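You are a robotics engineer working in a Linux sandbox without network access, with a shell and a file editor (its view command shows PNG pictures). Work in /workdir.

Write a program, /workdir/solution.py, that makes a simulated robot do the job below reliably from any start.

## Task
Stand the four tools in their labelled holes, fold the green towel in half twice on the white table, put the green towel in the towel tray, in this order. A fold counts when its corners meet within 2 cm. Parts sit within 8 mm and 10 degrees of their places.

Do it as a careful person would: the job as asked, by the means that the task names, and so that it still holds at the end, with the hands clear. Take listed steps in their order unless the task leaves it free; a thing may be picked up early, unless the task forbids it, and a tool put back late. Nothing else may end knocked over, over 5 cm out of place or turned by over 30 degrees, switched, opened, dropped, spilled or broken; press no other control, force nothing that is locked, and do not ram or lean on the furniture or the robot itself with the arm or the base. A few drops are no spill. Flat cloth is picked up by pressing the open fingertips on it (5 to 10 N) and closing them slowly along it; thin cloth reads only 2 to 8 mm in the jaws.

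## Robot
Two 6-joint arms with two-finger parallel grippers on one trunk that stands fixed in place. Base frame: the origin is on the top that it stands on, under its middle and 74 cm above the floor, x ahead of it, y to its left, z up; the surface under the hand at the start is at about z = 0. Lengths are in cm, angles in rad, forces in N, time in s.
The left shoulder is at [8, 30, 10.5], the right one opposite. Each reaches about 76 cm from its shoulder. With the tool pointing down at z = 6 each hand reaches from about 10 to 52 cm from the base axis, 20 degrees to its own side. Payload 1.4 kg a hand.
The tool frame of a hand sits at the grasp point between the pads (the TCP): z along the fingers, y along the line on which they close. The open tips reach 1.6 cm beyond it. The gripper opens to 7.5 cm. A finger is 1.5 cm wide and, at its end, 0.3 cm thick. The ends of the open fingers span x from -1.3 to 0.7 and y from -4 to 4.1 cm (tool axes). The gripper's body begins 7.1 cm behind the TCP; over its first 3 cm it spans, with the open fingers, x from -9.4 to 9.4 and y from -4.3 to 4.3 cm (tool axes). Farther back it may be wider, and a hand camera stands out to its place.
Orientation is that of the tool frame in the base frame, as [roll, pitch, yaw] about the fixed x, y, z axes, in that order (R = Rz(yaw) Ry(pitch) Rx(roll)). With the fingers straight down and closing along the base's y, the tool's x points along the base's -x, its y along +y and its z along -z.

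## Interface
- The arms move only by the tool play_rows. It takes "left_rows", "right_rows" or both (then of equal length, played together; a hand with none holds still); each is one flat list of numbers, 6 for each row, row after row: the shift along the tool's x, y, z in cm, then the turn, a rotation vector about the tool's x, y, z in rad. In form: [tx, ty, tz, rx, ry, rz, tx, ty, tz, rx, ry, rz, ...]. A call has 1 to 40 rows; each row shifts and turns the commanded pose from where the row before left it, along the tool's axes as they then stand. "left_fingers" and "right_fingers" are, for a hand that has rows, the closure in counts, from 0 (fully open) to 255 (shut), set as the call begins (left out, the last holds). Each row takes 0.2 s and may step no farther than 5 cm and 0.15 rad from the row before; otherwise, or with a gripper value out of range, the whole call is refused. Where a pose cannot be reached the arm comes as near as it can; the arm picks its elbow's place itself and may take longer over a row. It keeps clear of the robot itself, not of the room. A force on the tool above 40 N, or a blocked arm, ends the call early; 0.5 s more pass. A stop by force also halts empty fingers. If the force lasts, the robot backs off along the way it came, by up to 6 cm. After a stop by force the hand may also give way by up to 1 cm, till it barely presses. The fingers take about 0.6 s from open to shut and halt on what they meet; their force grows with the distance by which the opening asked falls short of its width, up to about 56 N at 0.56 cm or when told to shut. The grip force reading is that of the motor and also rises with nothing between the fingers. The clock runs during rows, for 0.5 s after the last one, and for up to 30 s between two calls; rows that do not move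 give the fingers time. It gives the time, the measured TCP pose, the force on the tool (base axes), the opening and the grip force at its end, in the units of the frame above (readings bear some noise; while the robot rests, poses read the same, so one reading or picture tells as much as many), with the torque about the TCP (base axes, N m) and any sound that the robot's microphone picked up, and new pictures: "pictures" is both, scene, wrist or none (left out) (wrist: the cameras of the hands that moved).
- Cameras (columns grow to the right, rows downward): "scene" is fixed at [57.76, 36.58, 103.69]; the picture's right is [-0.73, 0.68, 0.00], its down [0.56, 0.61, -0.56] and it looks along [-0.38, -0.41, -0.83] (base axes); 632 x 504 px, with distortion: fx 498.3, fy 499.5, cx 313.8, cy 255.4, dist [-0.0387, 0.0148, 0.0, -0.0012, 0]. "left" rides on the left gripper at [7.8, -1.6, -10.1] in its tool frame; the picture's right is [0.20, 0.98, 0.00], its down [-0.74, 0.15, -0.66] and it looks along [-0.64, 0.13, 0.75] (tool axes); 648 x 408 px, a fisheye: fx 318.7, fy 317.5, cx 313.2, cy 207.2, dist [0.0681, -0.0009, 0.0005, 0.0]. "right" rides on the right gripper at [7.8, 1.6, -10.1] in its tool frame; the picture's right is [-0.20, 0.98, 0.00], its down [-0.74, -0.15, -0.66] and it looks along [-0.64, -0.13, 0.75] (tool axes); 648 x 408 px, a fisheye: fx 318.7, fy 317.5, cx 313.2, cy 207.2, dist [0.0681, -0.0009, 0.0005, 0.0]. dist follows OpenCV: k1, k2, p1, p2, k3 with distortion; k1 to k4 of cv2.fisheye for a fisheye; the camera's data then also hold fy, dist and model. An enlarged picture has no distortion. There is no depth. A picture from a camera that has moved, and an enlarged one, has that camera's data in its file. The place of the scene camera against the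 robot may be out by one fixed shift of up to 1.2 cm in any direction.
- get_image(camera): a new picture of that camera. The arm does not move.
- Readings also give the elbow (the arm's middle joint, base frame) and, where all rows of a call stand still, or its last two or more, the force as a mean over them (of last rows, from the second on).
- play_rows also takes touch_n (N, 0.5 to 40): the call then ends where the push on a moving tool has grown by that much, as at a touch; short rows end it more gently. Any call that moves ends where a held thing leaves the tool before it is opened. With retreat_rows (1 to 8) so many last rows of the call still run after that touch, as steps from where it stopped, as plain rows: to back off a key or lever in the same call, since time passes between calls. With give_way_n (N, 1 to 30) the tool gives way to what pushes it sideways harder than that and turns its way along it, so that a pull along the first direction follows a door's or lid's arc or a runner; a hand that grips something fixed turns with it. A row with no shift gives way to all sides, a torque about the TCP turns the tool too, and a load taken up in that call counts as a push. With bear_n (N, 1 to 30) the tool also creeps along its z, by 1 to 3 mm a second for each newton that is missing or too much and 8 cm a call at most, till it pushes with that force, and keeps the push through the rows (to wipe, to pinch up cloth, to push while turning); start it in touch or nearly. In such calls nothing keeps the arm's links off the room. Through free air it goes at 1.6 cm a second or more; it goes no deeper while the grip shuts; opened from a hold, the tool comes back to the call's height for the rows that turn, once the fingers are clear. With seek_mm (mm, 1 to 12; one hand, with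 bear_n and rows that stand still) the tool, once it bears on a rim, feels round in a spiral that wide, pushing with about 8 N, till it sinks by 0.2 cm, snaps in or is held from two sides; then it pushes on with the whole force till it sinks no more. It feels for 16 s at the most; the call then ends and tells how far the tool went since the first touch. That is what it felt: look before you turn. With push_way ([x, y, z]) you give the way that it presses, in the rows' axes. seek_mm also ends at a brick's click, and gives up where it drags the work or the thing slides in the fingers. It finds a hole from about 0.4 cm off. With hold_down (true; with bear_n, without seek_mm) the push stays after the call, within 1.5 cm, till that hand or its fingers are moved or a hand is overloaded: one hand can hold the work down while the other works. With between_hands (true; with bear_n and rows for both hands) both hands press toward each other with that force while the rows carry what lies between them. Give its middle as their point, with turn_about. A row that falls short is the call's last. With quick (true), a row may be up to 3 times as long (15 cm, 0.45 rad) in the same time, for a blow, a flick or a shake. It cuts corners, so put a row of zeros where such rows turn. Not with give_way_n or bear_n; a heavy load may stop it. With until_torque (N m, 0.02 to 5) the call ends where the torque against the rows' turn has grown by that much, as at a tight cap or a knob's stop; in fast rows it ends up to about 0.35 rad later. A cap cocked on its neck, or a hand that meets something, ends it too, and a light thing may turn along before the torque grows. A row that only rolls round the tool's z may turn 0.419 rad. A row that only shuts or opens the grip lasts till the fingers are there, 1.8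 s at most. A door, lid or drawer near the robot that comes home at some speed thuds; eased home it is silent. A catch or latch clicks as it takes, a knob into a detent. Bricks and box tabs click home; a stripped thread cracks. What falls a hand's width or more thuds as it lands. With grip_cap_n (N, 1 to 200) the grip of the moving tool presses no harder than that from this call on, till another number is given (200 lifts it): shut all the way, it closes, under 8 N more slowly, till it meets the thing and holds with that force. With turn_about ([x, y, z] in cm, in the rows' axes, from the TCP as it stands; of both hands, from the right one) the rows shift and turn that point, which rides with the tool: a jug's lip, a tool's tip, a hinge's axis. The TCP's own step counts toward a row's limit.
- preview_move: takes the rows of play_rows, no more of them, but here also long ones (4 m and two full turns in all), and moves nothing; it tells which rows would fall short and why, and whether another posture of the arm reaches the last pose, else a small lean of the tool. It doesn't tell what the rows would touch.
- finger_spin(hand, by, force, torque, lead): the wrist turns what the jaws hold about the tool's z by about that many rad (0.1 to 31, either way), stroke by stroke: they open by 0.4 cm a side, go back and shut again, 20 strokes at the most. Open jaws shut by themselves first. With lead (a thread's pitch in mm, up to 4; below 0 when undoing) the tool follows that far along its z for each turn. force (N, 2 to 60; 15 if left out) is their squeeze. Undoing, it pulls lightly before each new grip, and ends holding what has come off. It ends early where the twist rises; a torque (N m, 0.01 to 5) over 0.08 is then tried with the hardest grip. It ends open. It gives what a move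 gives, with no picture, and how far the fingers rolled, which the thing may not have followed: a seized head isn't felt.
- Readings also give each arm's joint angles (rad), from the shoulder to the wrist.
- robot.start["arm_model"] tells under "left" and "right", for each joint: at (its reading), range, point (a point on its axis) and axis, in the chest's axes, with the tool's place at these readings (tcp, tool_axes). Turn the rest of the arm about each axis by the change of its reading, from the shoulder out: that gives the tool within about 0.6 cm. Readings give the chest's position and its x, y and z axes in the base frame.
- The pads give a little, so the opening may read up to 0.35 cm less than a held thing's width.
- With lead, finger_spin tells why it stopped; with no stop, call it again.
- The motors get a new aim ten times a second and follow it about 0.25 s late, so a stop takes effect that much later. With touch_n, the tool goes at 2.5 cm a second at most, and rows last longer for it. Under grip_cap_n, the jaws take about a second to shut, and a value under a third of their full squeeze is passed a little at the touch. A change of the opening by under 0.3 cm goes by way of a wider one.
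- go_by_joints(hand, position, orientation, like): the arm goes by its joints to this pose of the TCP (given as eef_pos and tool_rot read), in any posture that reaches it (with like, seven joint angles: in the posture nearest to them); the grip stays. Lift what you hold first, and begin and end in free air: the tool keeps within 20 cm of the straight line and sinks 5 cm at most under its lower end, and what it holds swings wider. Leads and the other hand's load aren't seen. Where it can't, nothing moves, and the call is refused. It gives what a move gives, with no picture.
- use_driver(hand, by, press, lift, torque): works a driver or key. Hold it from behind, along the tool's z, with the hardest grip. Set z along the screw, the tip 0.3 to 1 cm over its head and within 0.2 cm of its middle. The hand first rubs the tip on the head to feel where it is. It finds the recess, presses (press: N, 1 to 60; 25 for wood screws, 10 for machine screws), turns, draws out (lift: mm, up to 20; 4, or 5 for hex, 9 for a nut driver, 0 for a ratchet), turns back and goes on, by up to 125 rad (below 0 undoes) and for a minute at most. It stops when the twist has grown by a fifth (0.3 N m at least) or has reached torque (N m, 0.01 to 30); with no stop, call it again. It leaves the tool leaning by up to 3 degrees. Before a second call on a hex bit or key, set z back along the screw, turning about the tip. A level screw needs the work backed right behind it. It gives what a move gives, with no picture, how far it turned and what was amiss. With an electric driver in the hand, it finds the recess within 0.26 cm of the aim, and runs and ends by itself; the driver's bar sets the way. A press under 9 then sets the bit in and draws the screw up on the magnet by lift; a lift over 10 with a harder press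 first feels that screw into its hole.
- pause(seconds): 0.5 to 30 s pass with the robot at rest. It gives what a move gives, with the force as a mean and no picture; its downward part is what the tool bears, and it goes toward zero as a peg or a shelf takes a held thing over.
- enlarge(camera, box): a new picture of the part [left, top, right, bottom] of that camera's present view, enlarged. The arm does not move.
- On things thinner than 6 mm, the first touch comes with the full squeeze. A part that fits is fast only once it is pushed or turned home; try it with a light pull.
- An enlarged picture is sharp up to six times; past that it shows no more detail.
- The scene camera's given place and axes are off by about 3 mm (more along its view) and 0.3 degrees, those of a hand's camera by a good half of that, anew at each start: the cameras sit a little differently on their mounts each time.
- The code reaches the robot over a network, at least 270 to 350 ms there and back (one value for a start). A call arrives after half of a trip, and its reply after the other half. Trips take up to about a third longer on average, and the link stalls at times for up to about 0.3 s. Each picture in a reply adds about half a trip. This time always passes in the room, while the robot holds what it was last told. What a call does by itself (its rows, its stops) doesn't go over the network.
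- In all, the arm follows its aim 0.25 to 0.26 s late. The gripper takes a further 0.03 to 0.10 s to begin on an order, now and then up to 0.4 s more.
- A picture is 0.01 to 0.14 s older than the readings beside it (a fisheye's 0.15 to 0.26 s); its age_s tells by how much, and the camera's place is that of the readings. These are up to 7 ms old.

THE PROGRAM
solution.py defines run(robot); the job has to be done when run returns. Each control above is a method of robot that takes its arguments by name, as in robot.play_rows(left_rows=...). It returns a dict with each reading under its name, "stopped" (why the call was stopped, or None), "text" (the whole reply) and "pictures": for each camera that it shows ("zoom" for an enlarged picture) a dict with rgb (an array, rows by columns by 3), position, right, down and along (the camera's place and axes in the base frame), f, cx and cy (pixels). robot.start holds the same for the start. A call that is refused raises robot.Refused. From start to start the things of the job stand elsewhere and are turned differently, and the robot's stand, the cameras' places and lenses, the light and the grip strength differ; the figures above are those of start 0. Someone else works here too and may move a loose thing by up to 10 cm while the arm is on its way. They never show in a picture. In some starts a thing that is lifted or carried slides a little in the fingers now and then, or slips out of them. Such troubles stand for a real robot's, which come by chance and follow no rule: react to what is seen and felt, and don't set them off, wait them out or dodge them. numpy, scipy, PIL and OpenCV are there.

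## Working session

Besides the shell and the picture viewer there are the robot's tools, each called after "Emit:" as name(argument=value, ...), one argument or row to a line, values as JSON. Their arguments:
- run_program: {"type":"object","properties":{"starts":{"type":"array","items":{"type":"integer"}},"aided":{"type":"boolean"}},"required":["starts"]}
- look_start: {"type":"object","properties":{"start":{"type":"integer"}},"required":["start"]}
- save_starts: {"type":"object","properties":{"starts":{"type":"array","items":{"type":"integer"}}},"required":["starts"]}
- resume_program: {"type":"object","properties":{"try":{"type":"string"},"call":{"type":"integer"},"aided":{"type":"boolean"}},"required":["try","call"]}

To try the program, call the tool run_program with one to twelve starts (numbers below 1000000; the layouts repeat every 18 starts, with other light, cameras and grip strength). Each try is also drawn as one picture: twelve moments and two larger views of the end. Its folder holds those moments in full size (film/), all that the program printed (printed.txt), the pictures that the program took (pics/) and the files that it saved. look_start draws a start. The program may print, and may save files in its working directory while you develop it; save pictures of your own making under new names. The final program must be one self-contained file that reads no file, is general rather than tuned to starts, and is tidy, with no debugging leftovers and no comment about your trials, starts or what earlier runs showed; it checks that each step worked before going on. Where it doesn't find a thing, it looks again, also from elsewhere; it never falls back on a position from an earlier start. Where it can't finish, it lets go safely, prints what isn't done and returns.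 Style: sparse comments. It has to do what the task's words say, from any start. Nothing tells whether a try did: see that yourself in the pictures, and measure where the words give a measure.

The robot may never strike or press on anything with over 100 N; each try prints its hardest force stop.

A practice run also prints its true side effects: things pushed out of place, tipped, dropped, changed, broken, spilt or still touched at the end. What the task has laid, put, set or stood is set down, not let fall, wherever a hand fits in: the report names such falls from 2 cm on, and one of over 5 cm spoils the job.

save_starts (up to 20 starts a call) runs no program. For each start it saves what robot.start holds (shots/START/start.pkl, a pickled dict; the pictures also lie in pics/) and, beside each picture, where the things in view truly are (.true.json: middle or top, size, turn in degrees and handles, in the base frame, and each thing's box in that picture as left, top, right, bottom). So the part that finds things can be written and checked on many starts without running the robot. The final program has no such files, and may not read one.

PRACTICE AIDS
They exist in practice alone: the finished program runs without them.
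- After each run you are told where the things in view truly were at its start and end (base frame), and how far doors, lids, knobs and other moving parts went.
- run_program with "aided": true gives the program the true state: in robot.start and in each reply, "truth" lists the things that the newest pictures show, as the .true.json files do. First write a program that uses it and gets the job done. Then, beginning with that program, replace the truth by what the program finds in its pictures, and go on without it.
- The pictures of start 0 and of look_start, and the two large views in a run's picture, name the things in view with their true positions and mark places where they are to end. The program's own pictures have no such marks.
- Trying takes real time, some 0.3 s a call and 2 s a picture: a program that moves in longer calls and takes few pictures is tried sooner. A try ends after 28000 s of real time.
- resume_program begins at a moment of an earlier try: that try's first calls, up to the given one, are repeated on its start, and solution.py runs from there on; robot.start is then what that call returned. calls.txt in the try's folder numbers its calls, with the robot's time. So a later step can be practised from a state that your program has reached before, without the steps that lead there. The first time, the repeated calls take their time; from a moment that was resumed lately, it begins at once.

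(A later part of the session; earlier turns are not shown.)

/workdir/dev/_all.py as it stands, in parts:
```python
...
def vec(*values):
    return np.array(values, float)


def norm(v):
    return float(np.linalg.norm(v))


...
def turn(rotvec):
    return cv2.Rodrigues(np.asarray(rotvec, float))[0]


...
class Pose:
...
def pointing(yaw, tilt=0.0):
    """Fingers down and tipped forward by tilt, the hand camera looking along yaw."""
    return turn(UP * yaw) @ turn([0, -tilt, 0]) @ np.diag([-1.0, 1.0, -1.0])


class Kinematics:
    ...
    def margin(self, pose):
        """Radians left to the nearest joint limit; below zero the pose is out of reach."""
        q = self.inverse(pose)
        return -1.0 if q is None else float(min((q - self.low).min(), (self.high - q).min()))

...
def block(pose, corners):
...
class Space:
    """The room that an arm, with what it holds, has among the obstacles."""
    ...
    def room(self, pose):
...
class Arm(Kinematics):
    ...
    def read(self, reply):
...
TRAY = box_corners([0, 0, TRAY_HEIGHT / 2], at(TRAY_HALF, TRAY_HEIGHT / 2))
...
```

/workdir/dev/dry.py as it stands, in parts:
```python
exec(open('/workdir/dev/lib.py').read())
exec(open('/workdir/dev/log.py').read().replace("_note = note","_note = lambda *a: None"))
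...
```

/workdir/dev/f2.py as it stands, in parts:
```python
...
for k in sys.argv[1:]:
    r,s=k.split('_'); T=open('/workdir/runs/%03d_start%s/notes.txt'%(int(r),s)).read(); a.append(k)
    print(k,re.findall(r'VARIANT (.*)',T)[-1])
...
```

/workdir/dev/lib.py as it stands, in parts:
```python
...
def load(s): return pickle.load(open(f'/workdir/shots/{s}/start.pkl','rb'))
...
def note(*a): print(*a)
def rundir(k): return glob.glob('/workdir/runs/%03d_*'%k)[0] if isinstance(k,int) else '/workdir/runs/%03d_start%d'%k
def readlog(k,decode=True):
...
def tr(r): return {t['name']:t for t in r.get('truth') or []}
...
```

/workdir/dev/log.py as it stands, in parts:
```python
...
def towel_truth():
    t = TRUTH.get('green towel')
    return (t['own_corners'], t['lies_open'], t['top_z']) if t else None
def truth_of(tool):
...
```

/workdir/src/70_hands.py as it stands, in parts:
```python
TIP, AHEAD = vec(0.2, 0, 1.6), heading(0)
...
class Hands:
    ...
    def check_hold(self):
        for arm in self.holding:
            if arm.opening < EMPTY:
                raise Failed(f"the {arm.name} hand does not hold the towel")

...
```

Emit:
run_program(
  starts=[48,49,50,51,52,53,54,55,56,57,58,59],
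  aided=true,
)

```text
start 48: the program ran to its end; ended at 583 s after 265 calls; force stops 0; side effects: none; picture: runs/063_start48/film.png
truly, at the start (base frame, cm): plate cleaner bottle middle [34.2, -33.8, 5.8], turned 108.0 degrees; bed glue tube middle [27.8, -39.8, 4.6], turned 67.0 degrees; nozzle needle tube middle [25.1, -47.4, 3.7], turned 95.0 degrees; nozzle brush middle [38.8, -44.0, 1.0], turned -125.0 degrees; green towel middle [26.6, -9.2, 1.6], its own corners [[21.3, -13.7, 0.1], [30.3, -19.5, 1.0], [28.5, 3.7, 0.1], [23.9, 1.1, 0.1]], 24% lying open; white table top [15.5, -14.0, 0.0], turned -90.0 degrees; tray top [29.1, 18.9, 0.4], turned 104.0 degrees; red motor plug middle [35.3, 43.8, 0.6], turned -180.0 degrees; towel tray middle [29.1, 18.9, 1.3], turned 104.0 degrees; blue motor plug middle [40.0, 48.8, 0.6], turned -180.0 degrees; green motor plug middle [25.9, 44.8, 0.6], turned -180.0 degrees; yellow motor plug middle [30.6, 49.8, 0.6], turned -180.0 degrees
truly, at the end (base frame, cm): plate cleaner bottle middle [15.6, -53.2, 6.2], turned 48.0 degrees; bed glue tube middle [15.4, -48.4, 5.0], turned 27.0 degrees; nozzle needle tube middle [15.5, -44.0, 4.1], turned 65.0 degrees; nozzle brush middle [15.6, -39.3, 6.9], turned -19.0 degrees; green towel middle [28.6, 21.3, 1.3], its own corners [[36.1, 16.3, 2.3], [35.5, 13.7, 1.5], [37.2, 12.8, 0.8], [36.1, 11.4, 0.5]], 24% lying open; white table top [15.5, -14.0, 0.0], turned -90.0 degrees; tray top [29.0, 19.1, 0.4], turned 104.0 degrees; towel tray middle [29.0, 19.1, 1.3], turned 104.0 degrees; green motor plug middle [25.9, 44.8, 0.6], turned -180.0 degrees; red motor plug middle [35.3, 43.8, 0.6], turned -180.0 degrees; yellow motor plug middle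 [30.6, 49.8, 0.6], turned -180.0 degrees; blue motor plug middle [40.0, 48.8, 0.6], turned -180.0 degrees; wiring chart middle [-3.4, 66.0, 13.3], turned 90.0 degrees
max 4.9 5.2

start 49: the program ran to its end; ended at 618 s after 299 calls; force stops 0; side effects: none; picture: runs/063_start49/film.png
truly, at the start (base frame, cm): plate cleaner bottle middle [29.2, -26.0, 5.8], turned 83.0 degrees; bed glue tube middle [26.4, -33.5, 4.6], turned 101.0 degrees; nozzle needle tube middle [34.9, -39.1, 3.7], turned 97.0 degrees; nozzle brush middle [30.4, -54.0, 1.0], turned -112.0 degrees; green towel middle [26.6, -9.2, 1.6], its own corners [[21.3, -13.7, 0.1], [30.3, -19.5, 1.0], [28.5, 3.7, 0.1], [23.9, 1.1, 0.1]], 24% lying open; white table top [15.5, -14.0, 0.0], turned -90.0 degrees; tray top [27.1, 22.9, 0.4], turned 88.0 degrees; towel tray middle [27.1, 22.9, 1.3], turned 88.0 degrees; red motor plug middle [35.3, 43.8, 0.6], turned -180.0 degrees; blue motor plug middle [40.0, 48.8, 0.6], turned -180.0 degrees; green motor plug middle [25.9, 44.8, 0.6], turned -180.0 degrees; yellow motor plug middle [30.6, 49.8, 0.6], turned -180.0 degrees
truly, at the end (base frame, cm): plate cleaner bottle middle [15.4, -53.2, 6.2], turned 2.0 degrees; bed glue tube middle [15.4, -48.3, 5.0], turned 50.0 degrees; nozzle needle tube middle [15.4, -43.8, 4.1], turned 47.0 degrees; nozzle brush middle [15.5, -39.3, 6.9], turned -20.0 degrees; green towel middle [28.1, 24.6, 1.1], its own corners [[33.6, 17.5, 1.3], [33.2, 14.7, 2.6], [35.7, 14.8, 0.9], [33.7, 14.2, 0.5]], 26% lying open; white table top [15.5, -14.0, 0.0], turned -90.0 degrees; tray top [27.0, 23.2, 0.4], turned 88.0 degrees; towel tray middle [27.0, 23.2, 1.3], turned 88.0 degrees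; green motor plug middle [25.9, 44.8, 0.6], turned -180.0 degrees; red motor plug middle [35.3, 43.8, 0.6], turned -180.0 degrees; yellow motor plug middle [30.6, 49.8, 0.6], turned -180.0 degrees; blue motor plug middle [40.0, 48.8, 0.6], turned -180.0 degrees; wiring chart middle [-3.4, 66.0, 13.3], turned 90.0 degrees
max 3.4 3.4

start 50: the program ran to its end; ended at 728 s after 337 calls; force stops 0; side effects: none; picture: runs/063_start50/film.png
truly, at the start (base frame, cm): plate cleaner bottle middle [37.1, -25.9, 5.8], turned 52.0 degrees; bed glue tube middle [30.2, -39.2, 4.6], turned 114.0 degrees; nozzle needle tube middle [27.2, -45.1, 3.7], turned 86.0 degrees; nozzle brush middle [29.5, -51.6, 1.0], turned -87.0 degrees; green towel middle [26.6, -9.2, 1.6], its own corners [[21.3, -13.7, 0.1], [30.3, -19.5, 1.0], [28.5, 3.7, 0.1], [23.9, 1.1, 0.1]], 24% lying open; white table top [15.5, -14.0, 0.0], turned -90.0 degrees; tray top [32.7, 19.7, 0.4], turned 108.0 degrees; towel tray middle [32.7, 19.7, 1.3], turned 108.0 degrees; red motor plug middle [35.3, 43.8, 0.6], turned -180.0 degrees; blue motor plug middle [40.0, 48.8, 0.6], turned -180.0 degrees; green motor plug middle [25.9, 44.8, 0.6], turned -180.0 degrees; yellow motor plug middle [30.6, 49.8, 0.6], turned -180.0 degrees
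truly, at the end (base frame, cm): plate cleaner bottle middle [15.4, -53.3, 6.2], turned -29.0 degrees; bed glue tube middle [15.4, -48.4, 5.0], turned 75.0 degrees; nozzle needle tube middle [15.4, -43.9, 4.1], turned 57.0 degrees; nozzle brush middle [15.6, -39.4, 6.9], turned -19.0 degrees; green towel middle [31.5, 20.8, 1.3], its own corners [[41.1, 15.8, 1.3], [41.4, 15.7, 0.5], [40.1, 15.8, 0.5], [39.3, 14.1, 0.5]], 24% lying open; white table top [15.5, -14.0, 0.0], turned -90.0 degrees; tray top [32.7, 19.7, 0.4], turned 108.0 degrees; towel tray middle [32.7, 19.7, 1.3], turned 108.0 degrees; green motor plug middle [25.9, 44.8, 0.6], turned -180.0 degrees; red motor plug middle [35.3, 43.8, 0.6], turned -180.0 degrees; yellow motor plug middle [30.6, 49.8, 0.6], turned -180.0 degrees; blue motor plug middle [40.0, 48.8, 0.6], turned -180.0 degrees; wiring chart middle [-3.4, 66.0, 13.3], turned 90.0 degrees
max 2.6 2.6

start 51: the program ran to its end; ended at 742 s after 324 calls; force stops 0; side effects: none; picture: runs/063_start51/film.png
truly, at the start (base frame, cm): plate cleaner bottle middle [30.1, -37.8, 5.8], turned 99.0 degrees; bed glue tube middle [24.4, -31.7, 4.6], turned 51.0 degrees; nozzle needle tube middle [38.0, -35.3, 3.7], turned 113.0 degrees; nozzle brush middle [28.0, -54.8, 1.0], turned -81.0 degrees; green towel middle [26.6, -9.2, 1.6], its own corners [[21.3, -13.7, 0.1], [30.3, -19.5, 1.0], [28.5, 3.7, 0.1], [23.9, 1.1, 0.1]], 24% lying open; white table top [15.5, -14.0, 0.0], turned -90.0 degrees; tray top [26.6, 19.6, 0.4], turned 85.0 degrees; red motor plug middle [35.3, 43.8, 0.6], turned -180.0 degrees; towel tray middle [26.6, 19.6, 1.3], turned 85.0 degrees; blue motor plug middle [40.0, 48.8, 0.6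], turned -180.0 degrees; green motor plug middle [25.9, 44.8, 0.6], turned -180.0 degrees; yellow motor plug middle [30.6, 49.8, 0.6], turned -180.0 degrees
truly, at the end (base frame, cm): plate cleaner bottle middle [15.6, -53.3, 6.2], turned 49.0 degrees; bed glue tube middle [15.4, -48.4, 5.0], turned -19.0 degrees; nozzle needle tube middle [15.4, -43.8, 4.1], turned 52.0 degrees; nozzle brush middle [15.5, -39.4, 6.9], turned -19.0 degrees; green towel middle [35.7, -24.9, 1.2], its own corners [[25.0, -28.1, 0.1], [29.8, -29.1, 0.9], [50.5, -19.6, 0.1], [41.5, -18.0, 0.7]], 30% lying open; white table top [15.5, -14.0, 0.0], turned -90.0 degrees; tray top [26.6, 19.6, 0.4], turned 85.0 degrees; towel tray middle [26.6, 19.6, 1.3], turned 85.0 degrees; green motor plug middle [25.9, 44.8, 0.6], turned -180.0 degrees; red motor plug middle [35.3, 43.8, 0.6], turned -180.0 degrees; wiring chart middle [-3.4, 66.0, 13.3], turned 90.0 degrees
max 26.9 26.9

start 52: the program ran to its end; ended at 646 s after 319 calls; force stops 0; side effects: none; picture: runs/063_start52/film.png
truly, at the start (base frame, cm): plate cleaner bottle middle [28.7, -34.9, 5.8], turned 79.0 degrees; bed glue tube middle [26.1, -42.3, 4.6], turned 74.0 degrees; nozzle needle tube middle [37.1, -47.4, 3.7], turned 96.0 degrees; nozzle brush middle [41.9, -40.6, 1.0], turned -101.0 degrees; green towel middle [26.6, -9.2, 1.6], its own corners [[21.3, -13.7, 0.1], [30.3, -19.5, 1.0], [28.5, 3.7, 0.1], [23.9, 1.1, 0.1]], 24% lying open; white table top [15.5, -14.0, 0.0], turned -90.0 degrees; tray top [33.5, 18.3, 0.4], turned 79.0 degrees; towel tray middle [33.5, 18.3, 1.3], turned 79.0 degrees; red motor plug middle [35.3, 43.8, 0.6], turned -180.0 degrees; blue motor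 plug middle [40.0, 48.8, 0.6], turned -180.0 degrees; green motor plug middle [25.9, 44.8, 0.6], turned -180.0 degrees; yellow motor plug middle [30.6, 49.8, 0.6], turned -180.0 degrees
truly, at the end (base frame, cm): plate cleaner bottle middle [15.6, -53.3, 6.2], turned 18.0 degrees; bed glue tube middle [15.5, -48.4, 5.0], turned 44.0 degrees; nozzle needle tube middle [15.5, -43.8, 4.1], turned 54.0 degrees; nozzle brush middle [15.5, -39.4, 6.9], turned -18.0 degrees; green towel middle [33.8, 20.8, 1.3], its own corners [[37.1, 11.3, 1.0], [38.0, 12.2, 2.1], [41.9, 11.5, 0.6], [41.4, 11.0, 0.6]], 26% lying open; white table top [15.5, -14.0, 0.0], turned -90.0 degrees; tray top [33.5, 18.3, 0.4], turned 79.0 degrees; green motor plug middle [25.9, 44.8, 0.6], turned -180.0 degrees; towel tray middle [33.5, 18.3, 1.3], turned 79.0 degrees; red motor plug middle [35.3, 43.8, 0.6], turned -180.0 degrees; yellow motor plug middle [30.6, 49.8, 0.6], turned -180.0 degrees; blue motor plug middle [40.0, 48.8, 0.6], turned -180.0 degrees; wiring chart middle [-3.4, 66.0, 13.3], turned 90.0 degrees
max 4.8 4.8

start 53: the program ran to its end; ended at 306 s after 141 calls; force stops 0; side effects: tw bottle on the floor; picture: runs/063_start53/film.png
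truly, at the start (base frame, cm): plate cleaner bottle middle [31.2, -25.8, 5.8], turned 72.0 degrees; bed glue tube middle [25.0, -35.5, 4.6], turned 62.0 degrees; nozzle needle tube middle [30.0, -38.6, 3.7], turned 63.0 degrees; nozzle brush middle [27.7, -53.5, 1.0], turned -52.0 degrees; green towel middle [26.6, -9.2, 1.6], its own corners [[21.3, -13.7, 0.1], [30.3, -19.5, 1.0], [28.5, 3.7, 0.1], [23.9, 1.1, 0.1]], 24% lying open; white table top [15.5, -14.0, 0.0], turned -90.0 degrees; tray top [27.1, 19.1, 0.4], turned 98.0 degrees; red motor plug middle [35.3, 43.8, 0.6], turned -180.0 degrees; towel tray middle [27.1, 19.1, 1.3], turned 98.0 degrees; blue motor plug middle [40.0, 48.8, 0.6], turned -180.0 degrees; green motor plug middle [25.9, 44.8, 0.6], turned -180.0 degrees; yellow motor plug middle [30.6, 49.8, 0.6], turned -180.0 degrees
truly, at the end (base frame, cm): bed glue tube middle [15.6, -48.4, 5.0], turned 5.0 degrees; nozzle needle tube middle [15.5, -43.8, 4.1], turned 12.0 degrees; nozzle brush middle [15.9, -38.9, 6.9], turned -20.0 degrees; green towel middle [26.7, -9.1, 1.6], its own corners [[21.3, -13.8, 0.1], [30.5, -19.5, 0.9], [28.5, 3.7, 0.1], [23.9, 1.1, 0.1]], 24% lying open; white table top [15.5, -14.0, 0.0], turned -90.0 degrees; tray top [27.1, 19.1, 0.4], turned 98.0 degrees; green motor plug middle [25.9, 44.8, 0.6], turned -180.0 degrees; yellow motor plug middle [30.6, 49.8, 0.6], turned -180.0 degrees; red motor plug middle [35.3, 43.8, 0.6], turned -180.0 degrees; towel tray middle [27.1, 19.1, 1.3], turned 98.0 degrees; blue motor plug middle [40.0, 48.8, 0.6], turned -180.0 degrees
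max 23.3 23.3

start 54: the program ran to its end; ended at 648 s after 310 calls; force stops 0; side effects: none; picture: runs/063_start54/film.png
truly, at the start (base frame, cm): plate cleaner bottle middle [26.2, -31.0, 5.8], turned 92.0 degrees; bed glue tube middle [40.9, -28.5, 4.6], turned 108.0 degrees; nozzle needle tube middle [36.2, -41.9, 3.7], turned 69.0 degrees; nozzle brush middle [39.9, -46.7, 1.0], turned -95.0 degrees; green towel middle [26.6, -9.2, 1.6], its own corners [[21.3, -13.7, 0.1], [30.3, -19.5, 1.0], [28.5, 3.7, 0.1], [23.9, 1.1, 0.1]], 24% lying open; white table top [15.5, -14.0, 0.0], turned -90.0 degrees; tray top [28.4, 19.9, 0.4], turned 96.0 degrees; towel tray middle [28.4, 19.9, 1.3], turned 96.0 degrees; red motor plug middle [35.3, 43.8, 0.6], turned -180.0 degrees; blue motor plug middle [40.0, 48.8, 0.6], turned -180.0 degrees; green motor plug middle [25.9, 44.8, 0.6], turned -180.0 degrees; yellow motor plug middle [30.6, 49.8, 0.6], turned -180.0 degrees
truly, at the end (base frame, cm): plate cleaner bottle middle [15.6, -53.4, 6.2], turned 22.0 degrees; bed glue tube middle [15.5, -48.4, 5.0], turned 38.0 degrees; nozzle needle tube middle [15.5, -43.9, 4.1], turned 18.0 degrees; nozzle brush middle [15.6, -39.2, 6.9], turned -19.0 degrees; green towel middle [29.4, 22.5, 1.2], its own corners [[38.0, 14.1, 0.5], [37.8, 14.1, 1.0], [36.9, 13.6, 1.7], [36.3, 14.9, 2.6]], 25% lying open; white table top [15.5, -14.0, 0.0], turned -90.0 degrees; tray top [28.4, 19.9, 0.4], turned 96.0 degrees; green motor plug middle [25.9, 44.8, 0.6], turned -180.0 degrees; towel tray middle [28.4, 19.9, 1.3], turned 96.0 degrees; red motor plug middle [35.3, 43.8, 0.6], turned -180.0 degrees; yellow motor plug middle [30.6, 49.8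, 0.6], turned -180.0 degrees; blue motor plug middle [40.0, 48.8, 0.6], turned -180.0 degrees; wiring chart middle [-3.4, 66.0, 13.3], turned 90.0 degrees
max 1.9 2.8

start 55: the program ran to its end; ended at 676 s after 338 calls; force stops 0; side effects: none; picture: runs/063_start55/film.png
truly, at the start (base frame, cm): plate cleaner bottle middle [26.2, -37.7, 5.8], turned 55.0 degrees; bed glue tube middle [36.1, -43.5, 4.6], turned 63.0 degrees; nozzle needle tube middle [34.8, -34.1, 3.7], turned 107.0 degrees; nozzle brush middle [30.2, -56.7, 1.0], turned -65.0 degrees; green towel middle [26.6, -9.2, 1.6], its own corners [[21.3, -13.7, 0.1], [30.3, -19.5, 1.0], [28.5, 3.7, 0.1], [23.9, 1.1, 0.1]], 24% lying open; white table top [15.5, -14.0, 0.0], turned -90.0 degrees; tray top [28.8, 22.7, 0.4], turned 92.0 degrees; towel tray middle [28.8, 22.7, 1.3], turned 92.0 degrees; red motor plug middle [35.3, 43.8, 0.6], turned -180.0 degrees; blue motor plug middle [40.0, 48.8, 0.6], turned -180.0 degrees; green motor plug middle [25.9, 44.8, 0.6], turned -180.0 degrees; yellow motor plug middle [30.6, 49.8, 0.6], turned -180.0 degrees
truly, at the end (base frame, cm): plate cleaner bottle middle [15.6, -53.3, 6.2], turned 5.0 degrees; bed glue tube middle [15.5, -48.4, 5.0], turned 24.0 degrees; nozzle needle tube middle [15.6, -43.9, 4.1], turned 48.0 degrees; nozzle brush middle [15.5, -39.4, 6.9], turned -19.0 degrees; green towel middle [29.1, 24.9, 1.1], its own corners [[37.2, 16.2, 1.7], [37.2, 15.9, 1.5], [35.1, 15.5, 0.7], [35.2, 15.5, 0.5]], 25% lying open; white table top [15.5, -14.0, 0.0], turned -90.0 degrees; tray top [28.8, 22.7, 0.4], turned 92.0 degrees; towel tray middle [28.8, 22.7, 1.3], turned 92.0 degrees; green motor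 plug middle [25.9, 44.8, 0.6], turned -180.0 degrees; red motor plug middle [35.3, 43.8, 0.6], turned -180.0 degrees; yellow motor plug middle [30.6, 49.8, 0.6], turned -180.0 degrees; blue motor plug middle [40.0, 48.8, 0.6], turned -180.0 degrees; wiring chart middle [-3.4, 66.0, 13.3], turned 90.0 degrees
max 2.2 2.4

start 56: the program ran to its end; ended at 531 s after 227 calls; force stops 0; side effects: none; picture: runs/063_start56/film.png
truly, at the start (base frame, cm): plate cleaner bottle middle [38.5, -26.3, 5.8], turned 109.0 degrees; bed glue tube middle [33.1, -35.1, 4.6], turned 111.0 degrees; nozzle needle tube middle [38.6, -40.3, 3.7], turned 83.0 degrees; nozzle brush middle [32.1, -53.7, 1.0], turned -82.0 degrees; green towel middle [26.6, -9.2, 1.6], its own corners [[21.3, -13.7, 0.1], [30.3, -19.5, 1.0], [28.5, 3.7, 0.1], [23.9, 1.1, 0.1]], 24% lying open; tray top [31.0, 21.3, 0.4], turned 87.0 degrees; towel tray middle [31.0, 21.3, 1.3], turned 87.0 degrees; red motor plug middle [35.3, 43.8, 0.6], turned -180.0 degrees; blue motor plug middle [40.0, 48.8, 0.6], turned -180.0 degrees; green motor plug middle [25.9, 44.8, 0.6], turned -180.0 degrees; yellow motor plug middle [30.6, 49.8, 0.6], turned -180.0 degrees
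truly, at the end (base frame, cm): plate cleaner bottle middle [15.6, -53.3, 6.2], turned 41.0 degrees; bed glue tube middle [15.4, -48.4, 5.0], turned 60.0 degrees; nozzle needle tube middle [15.6, -43.9, 4.1], turned 34.0 degrees; nozzle brush middle [15.6, -39.3, 6.9], turned -20.0 degrees; green towel middle [34.7, -28.9, 1.9], its own corners [[38.7, -28.1, 0.1], [32.4, -34.0, 0.1], [29.0, -25.8, 3.3], [36.1, -23.8, 2.3]], 18% lying open; white table top [15.5, -14.0, 0.0], turned -90.0 degrees; tray top [31.0, 21.3, 0.4], turned 87.0 degrees; towel tray middle [31.0, 21.3, 1.3], turned 87.0 degrees; green motor plug middle [25.9, 44.8, 0.6], turned -180.0 degrees; red motor plug middle [35.3, 43.8, 0.6], turned -180.0 degrees; yellow motor plug middle [30.6, 49.8, 0.6], turned -180.0 degrees; blue motor plug middle [40.0, 48.8, 0.6], turned -180.0 degrees; wiring chart middle [-3.4, 66.0, 13.3], turned 90.0 degrees
max 10.9 11.1

start 57: the program ran to its end; ended at 606 s after 289 calls; force stops 0; side effects: none; picture: runs/063_start57/film.png
truly, at the start (base frame, cm): plate cleaner bottle middle [37.3, -34.4, 5.8], turned 69.0 degrees; bed glue tube middle [30.6, -31.3, 4.6], turned 106.0 degrees; nozzle needle tube middle [33.7, -40.3, 3.7], turned 119.0 degrees; nozzle brush middle [27.8, -55.7, 1.0], turned -99.0 degrees; green towel middle [26.6, -9.2, 1.6], its own corners [[21.3, -13.7, 0.1], [30.3, -19.5, 1.0], [28.5, 3.7, 0.1], [23.9, 1.1, 0.1]], 24% lying open; white table top [15.5, -14.0, 0.0], turned -90.0 degrees; tray top [28.2, 20.7, 0.4], turned 83.0 degrees; towel tray middle [28.2, 20.7, 1.3], turned 83.0 degrees; red motor plug middle [35.3, 43.8, 0.6], turned -180.0 degrees; blue motor plug middle [40.0, 48.8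, 0.6], turned -180.0 degrees; green motor plug middle [25.9, 44.8, 0.6], turned -180.0 degrees; yellow motor plug middle [30.6, 49.8, 0.6], turned -180.0 degrees
truly, at the end (base frame, cm): plate cleaner bottle middle [15.4, -53.2, 6.2], turned 8.0 degrees; bed glue tube middle [15.5, -48.4, 5.0], turned 44.0 degrees; nozzle needle tube middle [15.5, -43.9, 4.1], turned 79.0 degrees; nozzle brush middle [15.5, -39.4, 6.9], turned -19.0 degrees; green towel middle [28.3, 22.8, 1.2], its own corners [[31.6, 13.6, 1.3], [30.8, 11.7, 1.2], [33.8, 12.1, 0.5], [32.3, 11.4, 0.5]], 25% lying open; white table top [15.5, -14.0, 0.0], turned -90.0 degrees; tray top [28.2, 20.7, 0.4], turned 83.0 degrees; green motor plug middle [25.9, 44.8, 0.6], turned -180.0 degrees; towel tray middle [28.2, 20.7, 1.3], turned 83.0 degrees; red motor plug middle [35.3, 43.8, 0.6], turned -180.0 degrees; yellow motor plug middle [30.6, 49.8, 0.6], turned -180.0 degrees; blue motor plug middle [40.0, 48.8, 0.6], turned -180.0 degrees; wiring chart middle [-3.4, 66.0, 13.3], turned 90.0 degrees
max 3.0 3.1

start 58: the program ran to its end; ended at 764 s after 352 calls; force stops 0; side effects: none; picture: runs/063_start58/film.png
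truly, at the start (base frame, cm): plate cleaner bottle middle [26.1, -28.1, 5.8], turned 116.0 degrees; bed glue tube middle [33.8, -38.1, 4.6], turned 105.0 degrees; nozzle needle tube middle [26.3, -47.2, 3.7], turned 93.0 degrees; nozzle brush middle [32.8, -53.0, 1.0], turned -110.0 degrees; green towel middle [26.6, -9.2, 1.6], its own corners [[21.3, -13.7, 0.1], [30.3, -19.5, 1.0], [28.5, 3.7, 0.1], [23.9, 1.1, 0.1]], 24% lying open; white table top [15.5, -14.0, 0.0], turned -90.0 degrees; tray top [30.0, 16.4, 0.4], turned 87.0 degrees; red motor plug middle [35.3, 43.8, 0.6], turned -180.0 degrees; towel tray middle [30.0, 16.4, 1.3], turned 87.0 degrees; blue motor plug middle [40.0, 48.8, 0.6], turned -180.0 degrees; green motor plug middle [25.9, 44.8, 0.6], turned -180.0 degrees; yellow motor plug middle [30.6, 49.8, 0.6], turned -180.0 degrees
truly, at the end (base frame, cm): plate cleaner bottle middle [15.6, -53.2, 6.2], turned 46.0 degrees; bed glue tube middle [15.5, -48.3, 5.0], turned 55.0 degrees; nozzle needle tube middle [15.5, -43.8, 4.1], turned 62.0 degrees; nozzle brush middle [15.5, -39.4, 6.9], turned -17.0 degrees; green towel middle [36.3, -28.3, 0.8], its own corners [[41.1, -36.9, 3.3], [40.0, -36.5, 2.8], [43.2, -38.4, 0.2], [40.1, -35.1, 0.2]], 25% lying open; white table top [15.5, -14.0, 0.0], turned -90.0 degrees; tray top [30.0, 17.5, 0.4], turned 88.0 degrees; green motor plug middle [25.9, 44.8, 0.6], turned -180.0 degrees; towel tray middle [30.0, 17.5, 1.3], turned 88.0 degrees; red motor plug middle [35.3, 43.8, 0.6], turned -180.0 degrees; yellow motor plug middle [30.6, 49.8, 0.6], turned -180.0 degrees; blue motor plug middle [40.0, 48.8, 0.6], turned -180.0 degrees; wiring chart middle [-3.4, 66.0, 13.3], turned 90.0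 degrees
max 4.5 4.5

start 59: the program ran to its end; ended at 656 s after 324 calls; force stops 0; side effects: none; picture: runs/063_start59/film.png
truly, at the start (base frame, cm): plate cleaner bottle middle [28.3, -34.4, 5.8], turned 105.0 degrees; bed glue tube middle [26.8, -28.8, 4.6], turned 83.0 degrees; nozzle needle tube middle [25.1, -40.9, 3.7], turned 64.0 degrees; nozzle brush middle [40.3, -41.1, 1.0], turned -110.0 degrees; green towel middle [26.6, -9.2, 1.6], its own corners [[21.3, -13.7, 0.1], [30.3, -19.5, 1.0], [28.5, 3.7, 0.1], [23.9, 1.1, 0.1]], 24% lying open; tray top [32.7, 21.3, 0.4], turned 97.0 degrees; towel tray middle [32.7, 21.3, 1.3], turned 97.0 degrees; red motor plug middle [35.3, 43.8, 0.6], turned -180.0 degrees; blue motor plug middle [40.0, 48.8, 0.6], turned -180.0 degrees; green motor plug middle [25.9, 44.8, 0.6], turned -180.0 degrees; yellow motor plug middle [30.6, 49.8, 0.6], turned -180.0 degrees
truly, at the end (base frame, cm): plate cleaner bottle middle [15.5, -53.4, 6.2], turned 47.0 degrees; bed glue tube middle [15.6, -48.4, 5.0], turned -25.0 degrees; nozzle needle tube middle [15.6, -43.8, 4.1], turned 34.0 degrees; nozzle brush middle [15.7, -39.3, 6.9], turned -19.0 degrees; green towel middle [32.8, 23.6, 1.1], its own corners [[41.4, 17.5, 1.4], [41.4, 16.9, 0.8], [40.0, 13.5, 0.8], [40.3, 13.5, 0.5]], 27% lying open; white table top [15.5, -14.0, 0.0], turned -90.0 degrees; tray top [32.7, 21.3, 0.4], turned 97.0 degrees; green motor plug middle [25.9, 44.8, 0.6], turned -180.0 degrees; towel tray middle [32.7, 21.3, 1.3], turned 97.0 degrees; red motor plug middle [35.3, 43.8, 0.6], turned -180.0 degrees; yellow motor plug middle [30.6, 49.8, 0.6], turned -180.0 degrees; blue motor plug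 middle [40.0, 48.8, 0.6], turned -180.0 degrees; wiring chart middle [-3.4, 66.0, 13.3], turned 90.0 degrees
max 4.2 4.3
```

```bash
cd /workdir; python3 dev/sm.py 63 | sed 's/the towel.s corners do not lie flat yet/rough/g; s/hand does not hold the towel/X/g' | cut -c1-520
```

```text
48: @88 UNRAVEL g.17 c113:0.21 span118:45.4 @126 SMOOTH g.27,.25 @156 FOLD_ONCE g.25,.25 @199 FOLD_TWICE g.32 @226 PUT_AWAY g.26 @265 LIES_IN_TRAY max 4.9 5.2 real time 994 cpu 29
49: @99 UNRAVEL g.21 c122:0.18 span127:45.5 @135 SMOOTH g.2,.0 <the right X> @160 SMOOTH g.22,.22 @187 FOLD_ONCE g.24,.24 @230 FOLD_TWICE g.29 @259 PUT_AWAY g.16 @299 LIES_IN_TRAY max 3.4 3.4 real time 1051 cpu 34
50: @98 UNRAVEL g.2 c122:0.15 span129:45.7 @137 UNRAVEL g.21 c173:0.23 span178:45.5 <the towel is out of reach> @190 SMOOTH g.17,.26 @223 FOLD_ONCE g.18,.27 @267 FOLD_TWICE g.4 @296 PUT_AWAY g.21 @337 LIES_IN_TRAY max 2.6 2.6 real time 1253 cpu 34
51: @99 UNRAVEL g.16 c124:0.19 span129:45.7 @137 UNRAVEL g.17 c162:0.18 span167:45.4 @175 SMOOTH g.21,.32 @219 SMOOTH g.18,.28 @250 UNRAVEL g.22 c300:1.00 c312:0.08 <the left X> @324 UNRAVEL max 26.9 26.9 real time 1179 cpu 32
52: @99 UNRAVEL g.21 c132:3.37 <no clear way for the left hand> @141 UNRAVEL g.2 c170:0.17 span175:45.2 g.2 @205 FOLD_ONCE g.27,.25 @250 FOLD_TWICE g.29 @277 PUT_AWAY g.94 @319 LIES_IN_TRAY max 4.8 4.8 real time 1144 cpu 32
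53: <stopped in row 19 (right hand): the held thing> NOTDONE NOTDONE NOTDONE max 23.3 23.3 real time 286 cpu 21
54: @89 UNRAVEL g.23 c118:0.00 c131:0.13 span138:45.7 @146 SMOOTH g.18,.23 @182 FOLD_ONCE g.15,.25 @226 FOLD_TWICE g.41 @265 PUT_AWAY g.31 @310 LIES_IN_TRAY max 1.9 2.8 real time 1113 cpu 31
55: @140 UNRAVEL g.18 c167:0.00 c180:0.19 span185:45.0 @193 SMOOTH g.24,.23 @225 FOLD_ONCE g.18,.25 @270 FOLD_TWICE g.45 @299 PUT_AWAY g.37 @338 LIES_IN_TRAY max 2.2 2.4 real time 1121 cpu 32
56: @100 UNRAVEL g.19 c130:0.13 span137:45.5 @145 UNRAVEL g.24 c171:0.62 c183:0.16 <the left X> @196 UNRAVEL g.3 <out of the left hand's reach> @227 UNRAVEL max 10.9 11.1 real time 892 cpu 26
57: @104 UNRAVEL g.24 c130:0.17 span136:45.0 @144 SMOOTH g.32,.21 @177 FOLD_ONCE g.22,.24 @222 FOLD_TWICE g.3 @249 PUT_AWAY g.37 @289 LIES_IN_TRAY max 3.0 3.1 real time 980 cpu 31
58: @81 UNRAVEL g.22 c108:0.15 span113:45.2 @121 SMOOTH g.25,.23 @149 UNRAVEL g.29 c181:1.08 c193:0.24 span201:42.1 @209 UNRAVEL g.2 c234:0.21 span239:45.6 @247 SMOOTH g.31,.22 @280 FOLD_ONCE g.23,.65 @325 FOLD_TWICE g.34 @352 PUT_AWAY max 4.5 4.5 real time 1314 cpu 35
59: @89 UNRAVEL g.18 c117:0.21 span123:45.5 @131 UNRAVEL g.19 c161:0.21 span166:45.5 g.21 @198 FOLD_ONCE g.22,.19 @243 FOLD_TWICE g.73 @271 PUT_AWAY g.62 @324 LIES_IN_TRAY max 4.2 4.3 real time 1128 cpu 33
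```

```bash
cd /workdir && cat > dev/ft.py <<'E'
# ft.py RUN : corner errors after each fold. layers: RB right bottom, RT right top, LT left top, LB left bottom (= outermost after fold 2)
import sys,glob,re,numpy as np
exec(open('/workdir/dev/lib.py').read())
f=lambda v:'(%s)'%','.join('%.1f'%x for x in v)
for d in sorted(glob.glob('/workdir/runs/%03d_*'%int(sys.argv[1]))):
    s=int(d.split('start')[1]); T=open(d+'/notes.txt').read(); L=readlog((int(sys.argv[1]),s),False); o=None; out=[]
    def C(n):
        while 'green towel' not in tr(L[n][3]): n-=1
        return np.array(tr(L[n][3])['green towel']['own_corners'])
    for m in re.finditer(r'\[(\d+) \d+s\] (over 8|pressed|strip\?|bit|low|pack\?|slid|tray\?|gripped) (.*)',T):
        n,k=int(m[1]),m[2]
        if k=='gripped': g=m[3][:m[3].index(']')+1].replace('0.','.').replace(' ',''); continue
        c=C(n)
        if k=='over 8' or o is None:
            r=np.argsort(c[:,1]); o=sorted(r[:2],key=lambda i:c[i,2])+sorted(r[2:],key=lambda i:-c[i,2])
        c=c[o]
        if k=='pressed': out.append('\n  %d %s pressed R%s L%s'%(n,g,f(c[1]-c[0]),f(c[2]-c[3])))
        if k=='strip?': out.append('| %d STRIP R%s L%s %s'%(n,f(c[1]-c[0]),f(c[2]-c[3]),m[3][:m[3].index(']')+7].replace(' 0.  ]',']')))
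        if k=='bit' and np.linalg.norm(c[0]-c[3])>20: out.append('\n  %d %s bit L%s'%(n,g,f(c[2]-c[3])))
        if k=='pack?': out.append('| %d PACK %s %s'%(n,' '.join(f(x-c[0]) for x in c[1:]),m[3][:m[3].index(']')+7].replace(' 0.  ]',']')))
        if k=='tray?': out.append('\n  %d %s TRAY %s'%(n,g,' '.join(f(x-c[0]) for x in c[1:])))
    if out: print(s,''.join(map(str,o)),*out)
E
python3 dev/ft.py 63
```

```text
48 3210 
  190 [.25,.25] pressed R(-1.3,1.1,1.6) L(-1.3,-0.5,0.1) | 199 STRIP R(-0.4,0.4,0.4) L(-0.2,-0.8,0.2) [14.61 40.04 ] 0.964 
  215 [.32] bit L(-0.3,0.1,1.9) | 226 PACK (0.9,1.1,0.5) (-0.6,1.2,1.3) (-0.5,3.4,2.1) [14.79 20.2  ] 0.946 
  265 [.26] TRAY (1.1,1.4,0.3) (-0.6,2.3,1.0) (0.0,4.9,1.8)
49 3210 
  221 [.24,.24] pressed R(-2.0,-0.1,0.2) L(-1.8,-0.1,0.1) | 230 STRIP R(-0.5,-0.1,0.4) L(-0.4,-0.1,0.4) [14.53 40.15 ] 0.951 
  248 [.29] bit L(0.9,0.4,-0.5) | 259 PACK (1.8,0.7,0.3) (-0.8,1.2,2.1) (-2.1,1.4,2.3) [15.33 20.29 ] 0.957 
  299 [.16] TRAY (2.0,0.6,0.4) (-0.5,0.5,2.1) (-0.1,3.3,0.8)
50 3210 
  258 [.18,.27] pressed R(-1.4,0.1,0.1) L(-0.2,-0.7,0.6) | 267 STRIP R(-1.0,0.4,0.5) L(0.9,-0.9,0.1) [14.7  40.21 ] 0.959 
  285 [.4] bit L(1.1,0.7,0.1) | 296 PACK (1.2,2.0,0.0) (1.9,-0.6,1.7) (0.6,0.0,3.0) [14.95 19.8  ] 0.905 
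  337 [.21] TRAY (0.8,1.7,0.0) (2.1,1.6,0.0) (1.8,1.7,0.8)
52 3210 
  241 [.27,.25] pressed R(-1.0,0.4,0.0) L(-3.1,-0.9,-0.5) | 250 STRIP R(0.2,0.6,0.1) L(-3.1,-1.1,-0.1) [14.7  40.39 ] 0.944 
  266 [.29] bit L(1.7,-0.6,-1.8) | 277 PACK (0.4,0.8,0.0) (-4.0,1.8,2.0) (-4.9,1.0,1.1) [16.1  20.63 ] 0.877 
  319 [.94] TRAY (0.5,0.5,0.0) (-3.4,1.2,1.5) (-4.3,0.3,0.4)
54 0123 
  217 [.15,.25] pressed R(-1.7,0.5,0.9) L(-1.5,-0.2,0.1) | 226 STRIP R(-0.8,0.2,0.5) L(-0.1,-0.3,0.4) [15.19 40.12 ] 0.973 
  254 [.41] bit L(1.3,-1.4,1.3) | 265 PACK (-0.6,-0.1,0.5) (-1.0,0.9,2.1) (-2.1,2.2,3.0) [15.7  19.68 ] 0.96  
  310 [.31] TRAY (-0.2,0.0,0.5) (-1.1,-0.5,1.2) (-1.7,0.8,2.1)
55 3210 
  261 [.18,.25] pressed R(-1.7,0.3,0.2) L(-1.1,-0.3,0.1) | 270 STRIP R(-0.7,-0.3,0.4) L(-0.6,-0.1,0.2) [15.42 39.87 ] 0.974 
  288 [.45] bit L(-0.3,0.2,0.4) | 299 PACK (-0.4,-0.3,0.1) (1.9,-0.8,0.8) (2.0,-0.2,0.6) [17.16 20.29 ] 0.929 
  338 [.37] TRAY (-0.1,0.0,0.2) (2.0,0.4,1.0) (2.0,0.7,1.2)
57 3210 
  213 [.22,.24] pressed R(-1.2,-0.4,0.1) L(-1.7,0.1,1.2) | 222 STRIP R(-0.7,-0.4,0.1) L(-0.9,0.5,0.8) [14.96 40.81 ] 0.945 
  238 [.3] bit L(-0.5,-1.3,4.4) | 249 PACK (0.6,0.6,0.1) (-2.2,-1.6,0.9) (-2.0,0.7,1.5) [15.09 21.7  ] 0.938 
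  289 [.37] TRAY (1.5,0.7,0.0) (-1.5,0.3,0.7) (-0.7,2.2,0.8)
58 2301 
  316 [.23,.65] pressed R(-2.9,3.1,0.0) L(-0.3,-0.1,0.2) | 325 STRIP R(-2.8,3.2,-0.1) L(0.7,0.0,0.1) [15.   40.33 ] 0.959 
  341 [.34] bit L(1.2,0.2,0.0)
59 3210 
  234 [.22,.19] pressed R(-1.8,0.2,0.3) L(-0.6,-0.3,0.4) | 243 STRIP R(-0.8,0.3,0.2) L(-0.5,-0.5,0.4) [15.16 40.39 ] 0.959 
  260 [.73] bit L(-0.2,0.7,1.1) | 271 PACK (-0.3,0.0,0.2) (0.2,0.4,0.5) (0.0,2.6,2.5) [14.87 20.25 ] 0.985 
  324 [.62] TRAY (-0.3,0.0,0.3) (1.1,3.4,0.3) (1.1,4.0,0.9)
```

```bash
cd /workdir && python3 dev/lm.py 5 330 crop 63_48 199 215 220 226 265 63_49 230 248 253 259 299 63_50 267 285 290 296 337 63_54 226 254 259 265 310
```

```text
(no output)
```

View /workdir/v/m.png

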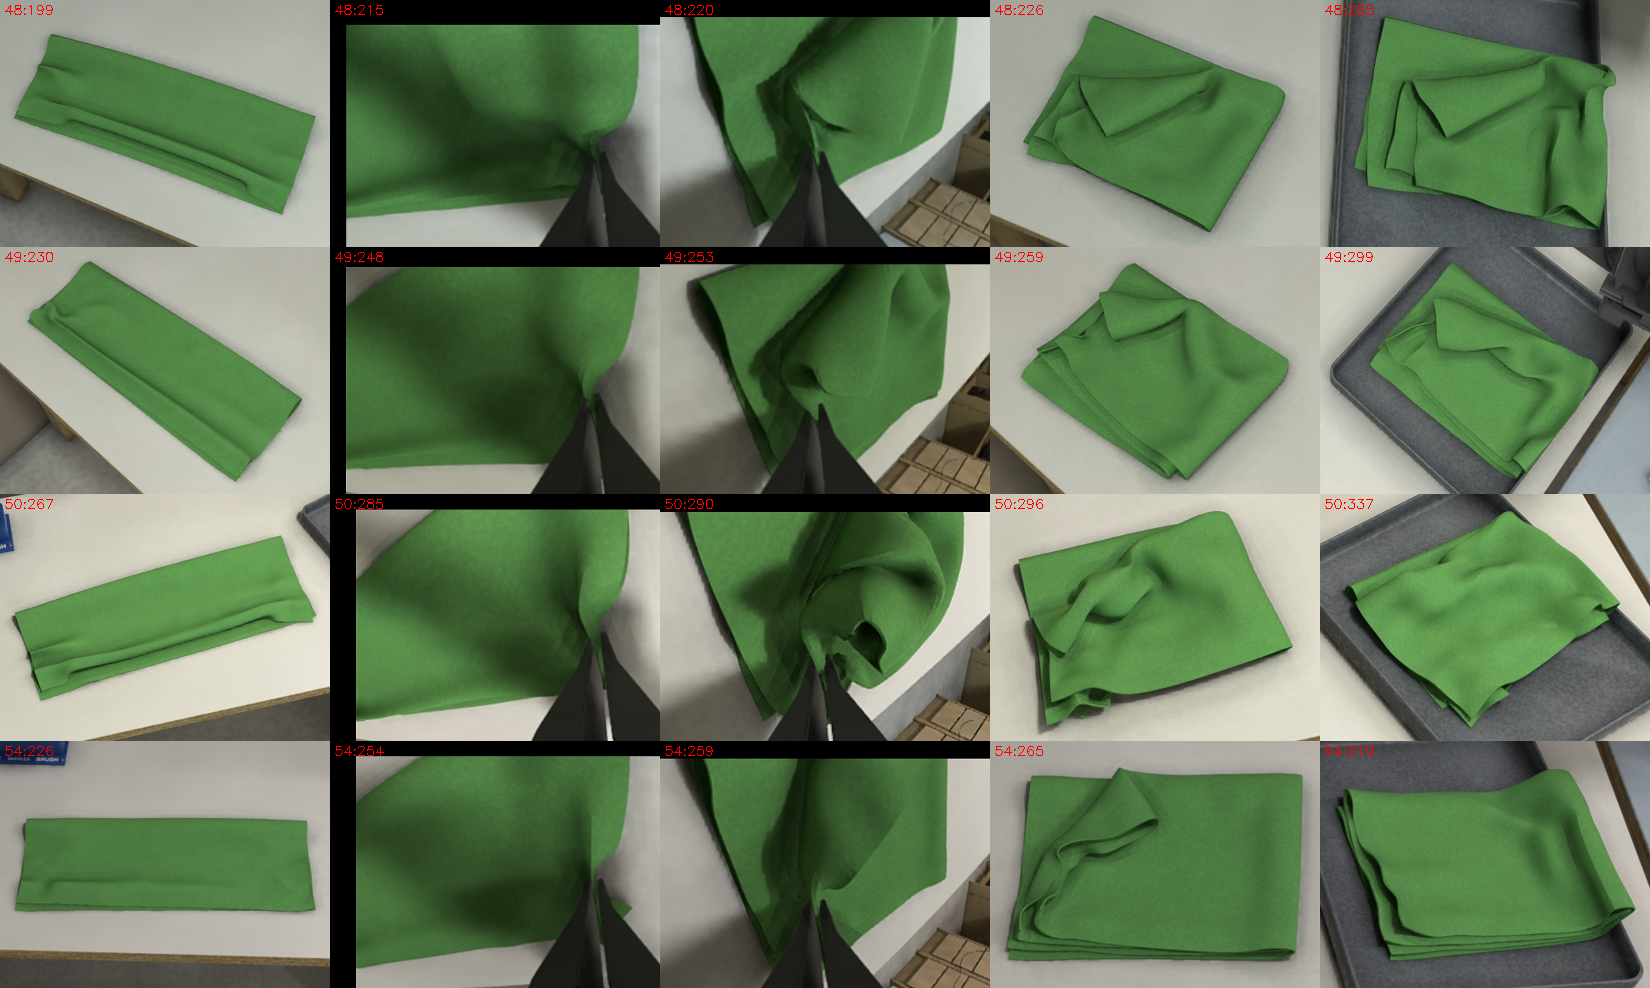

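```bash
cd /workdir && cp -r src dev/src_063
cat > /tmp/t.py <<'E'
exec(open('/workdir/dev/lib.py').read())
d=load(0); R=Arm('right',d); L=Arm('left',d)
ob=[block(Pose([30,16.4,0],np.eye(3)),TRAY)]
def sideways(arm,p,i,a,roll):
    s=np.sign(arm.base[1]); rot=turn(-s*(np.pi/2-i)*AHEAD)@pointing(0,a)@turn([0,0,s*roll]); return Pose(p-rot@TIP,rot)
def rep(arm,p,i,a,roll,o=0.3):
    q=sideways(arm,vec(*p),i,a,roll); return '%.2f/%.1f'%(arm.margin(q),Space(arm,ob,o).room(q))
print(sideways(L,vec(0,0,0),.7,0,1.57).rot.round(2).T)
for i in (0.5,0.7):
  for arm,y in ((L,0),(L,-3),(R,-11),(R,-35)): print('pick',i,arm.name,y,[rep(arm,(51.7,y,0.2),i,a,0,4) for a in (0,.1,.2,.3,.4)])
for i in (0.55,0.7,.85):
 for x in (17,24):
  for arm,y in ((L,-1.5),(R,-10.5)): print('end',i,x,arm.name,[[rep(arm,(x,y,1.0),i,a,r) for r in (2.2,2.6,3.0)] for a in (-.15,.15)])
for arm,y in ((L,-1.5),(R,-10.5)): print('mid',[[rep(arm,(36,y,15),i,a,1.5) for i in (.2,.4,.7)] for a in (0,.3)])
E
python3 /tmp/t.py | tr -d "'"
```

```text
[[-0.    0.64 -0.76]
 [ 1.    0.   -0.  ]
 [ 0.   -0.76 -0.64]]
pick 0.5 left 0 [0.30/-0.7, 0.54/-0.7, 0.66/-0.7, 0.74/-0.8, 0.83/-0.9]
pick 0.5 left -3 [0.26/-0.7, 0.50/-0.7, 0.69/-0.7, 0.78/-0.8, 0.88/-0.9]
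pick 0.5 right -11 [0.23/-0.7, 0.49/-0.7, 0.52/-0.7, 0.57/-0.8, 0.64/-0.9]
pick 0.5 right -35 [-1.00/-9.0, -1.00/-9.0, -1.00/-9.0, 0.05/-0.8, 0.38/-0.9]
pick 0.7 left 0 [0.11/0.6, 0.38/0.6, 0.59/0.6, 0.76/0.4, 0.90/0.3]
pick 0.7 left -3 [0.03/0.6, 0.32/0.6, 0.53/0.6, 0.70/0.4, 0.84/0.3]
pick 0.7 right -11 [0.17/0.6, 0.44/0.6, 0.66/0.6, 0.77/0.4, 0.82/0.3]
pick 0.7 right -35 [-1.00/-9.0, -1.00/-9.0, -0.11/-9.0, 0.24/0.4, 0.49/0.3]
end 0.55 17 left [[0.28/-2.3, 0.20/-2.5, 0.13/-0.5], [0.17/-2.9, 0.12/-1.5, 0.06/0.9]]
end 0.55 17 right [[0.15/-1.5, 0.07/0.0, -0.43/-9.0], [-0.05/-9.0, -0.11/-9.0, -0.15/-9.0]]
end 0.55 24 left [[0.48/-2.3, 0.40/-2.5, 0.07/-0.5], [0.29/-2.9, 0.23/-1.5, 0.17/-0.7]]
end 0.55 24 right [[0.20/-1.5, -0.25/-9.0, -0.73/-9.0], [0.09/-0.9, 0.01/1.0, -0.09/-9.0]]
end 0.7 17 left [[0.42/-1.9, 0.35/-0.6, 0.27/0.8], [0.32/-1.2, 0.26/0.6, 0.19/1.3]]
end 0.7 17 right [[0.24/0.6, 0.17/1.9, -0.29/-9.0], [0.06/0.9, 0.00/-2.4, -0.06/-9.0]]
end 0.7 24 left [[0.61/-1.9, 0.45/-0.6, 0.04/0.8], [0.43/-1.2, 0.36/0.6, 0.29/0.6]]
end 0.7 24 right [[0.31/0.6, -0.12/-9.0, -0.60/-9.0], [0.19/1.3, 0.12/2.8, -0.10/-9.0]]
end 0.85 17 left [[0.58/0.2, 0.50/1.2, 0.27/2.0], [0.47/1.0, 0.41/1.5, 0.34/1.6]]
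end 0.85 17 right [[0.34/2.7, 0.27/3.7, -0.18/-9.0], [0.17/3.5, 0.11/2.5, 0.05/-1.1]]
end 0.85 24 left [[0.75/0.2, 0.45/1.2, 0.03/2.0], [0.57/1.0, 0.50/2.1, 0.27/1.8]]
end 0.85 24 right [[0.41/2.7, -0.02/-9.0, -0.49/-9.0], [0.30/3.5, 0.22/3.6, -0.07/-9.0]]
mid [[0.45/4.9, 0.59/7.8, 0.79/7.9], [0.67/4.7, 0.85/7.3, 1.13/8.0]]
mid [[0.18/7.4, 0.39/10.3, 0.50/14.7], [0.44/7.2, 0.61/9.8, 0.91/13.9]]
```

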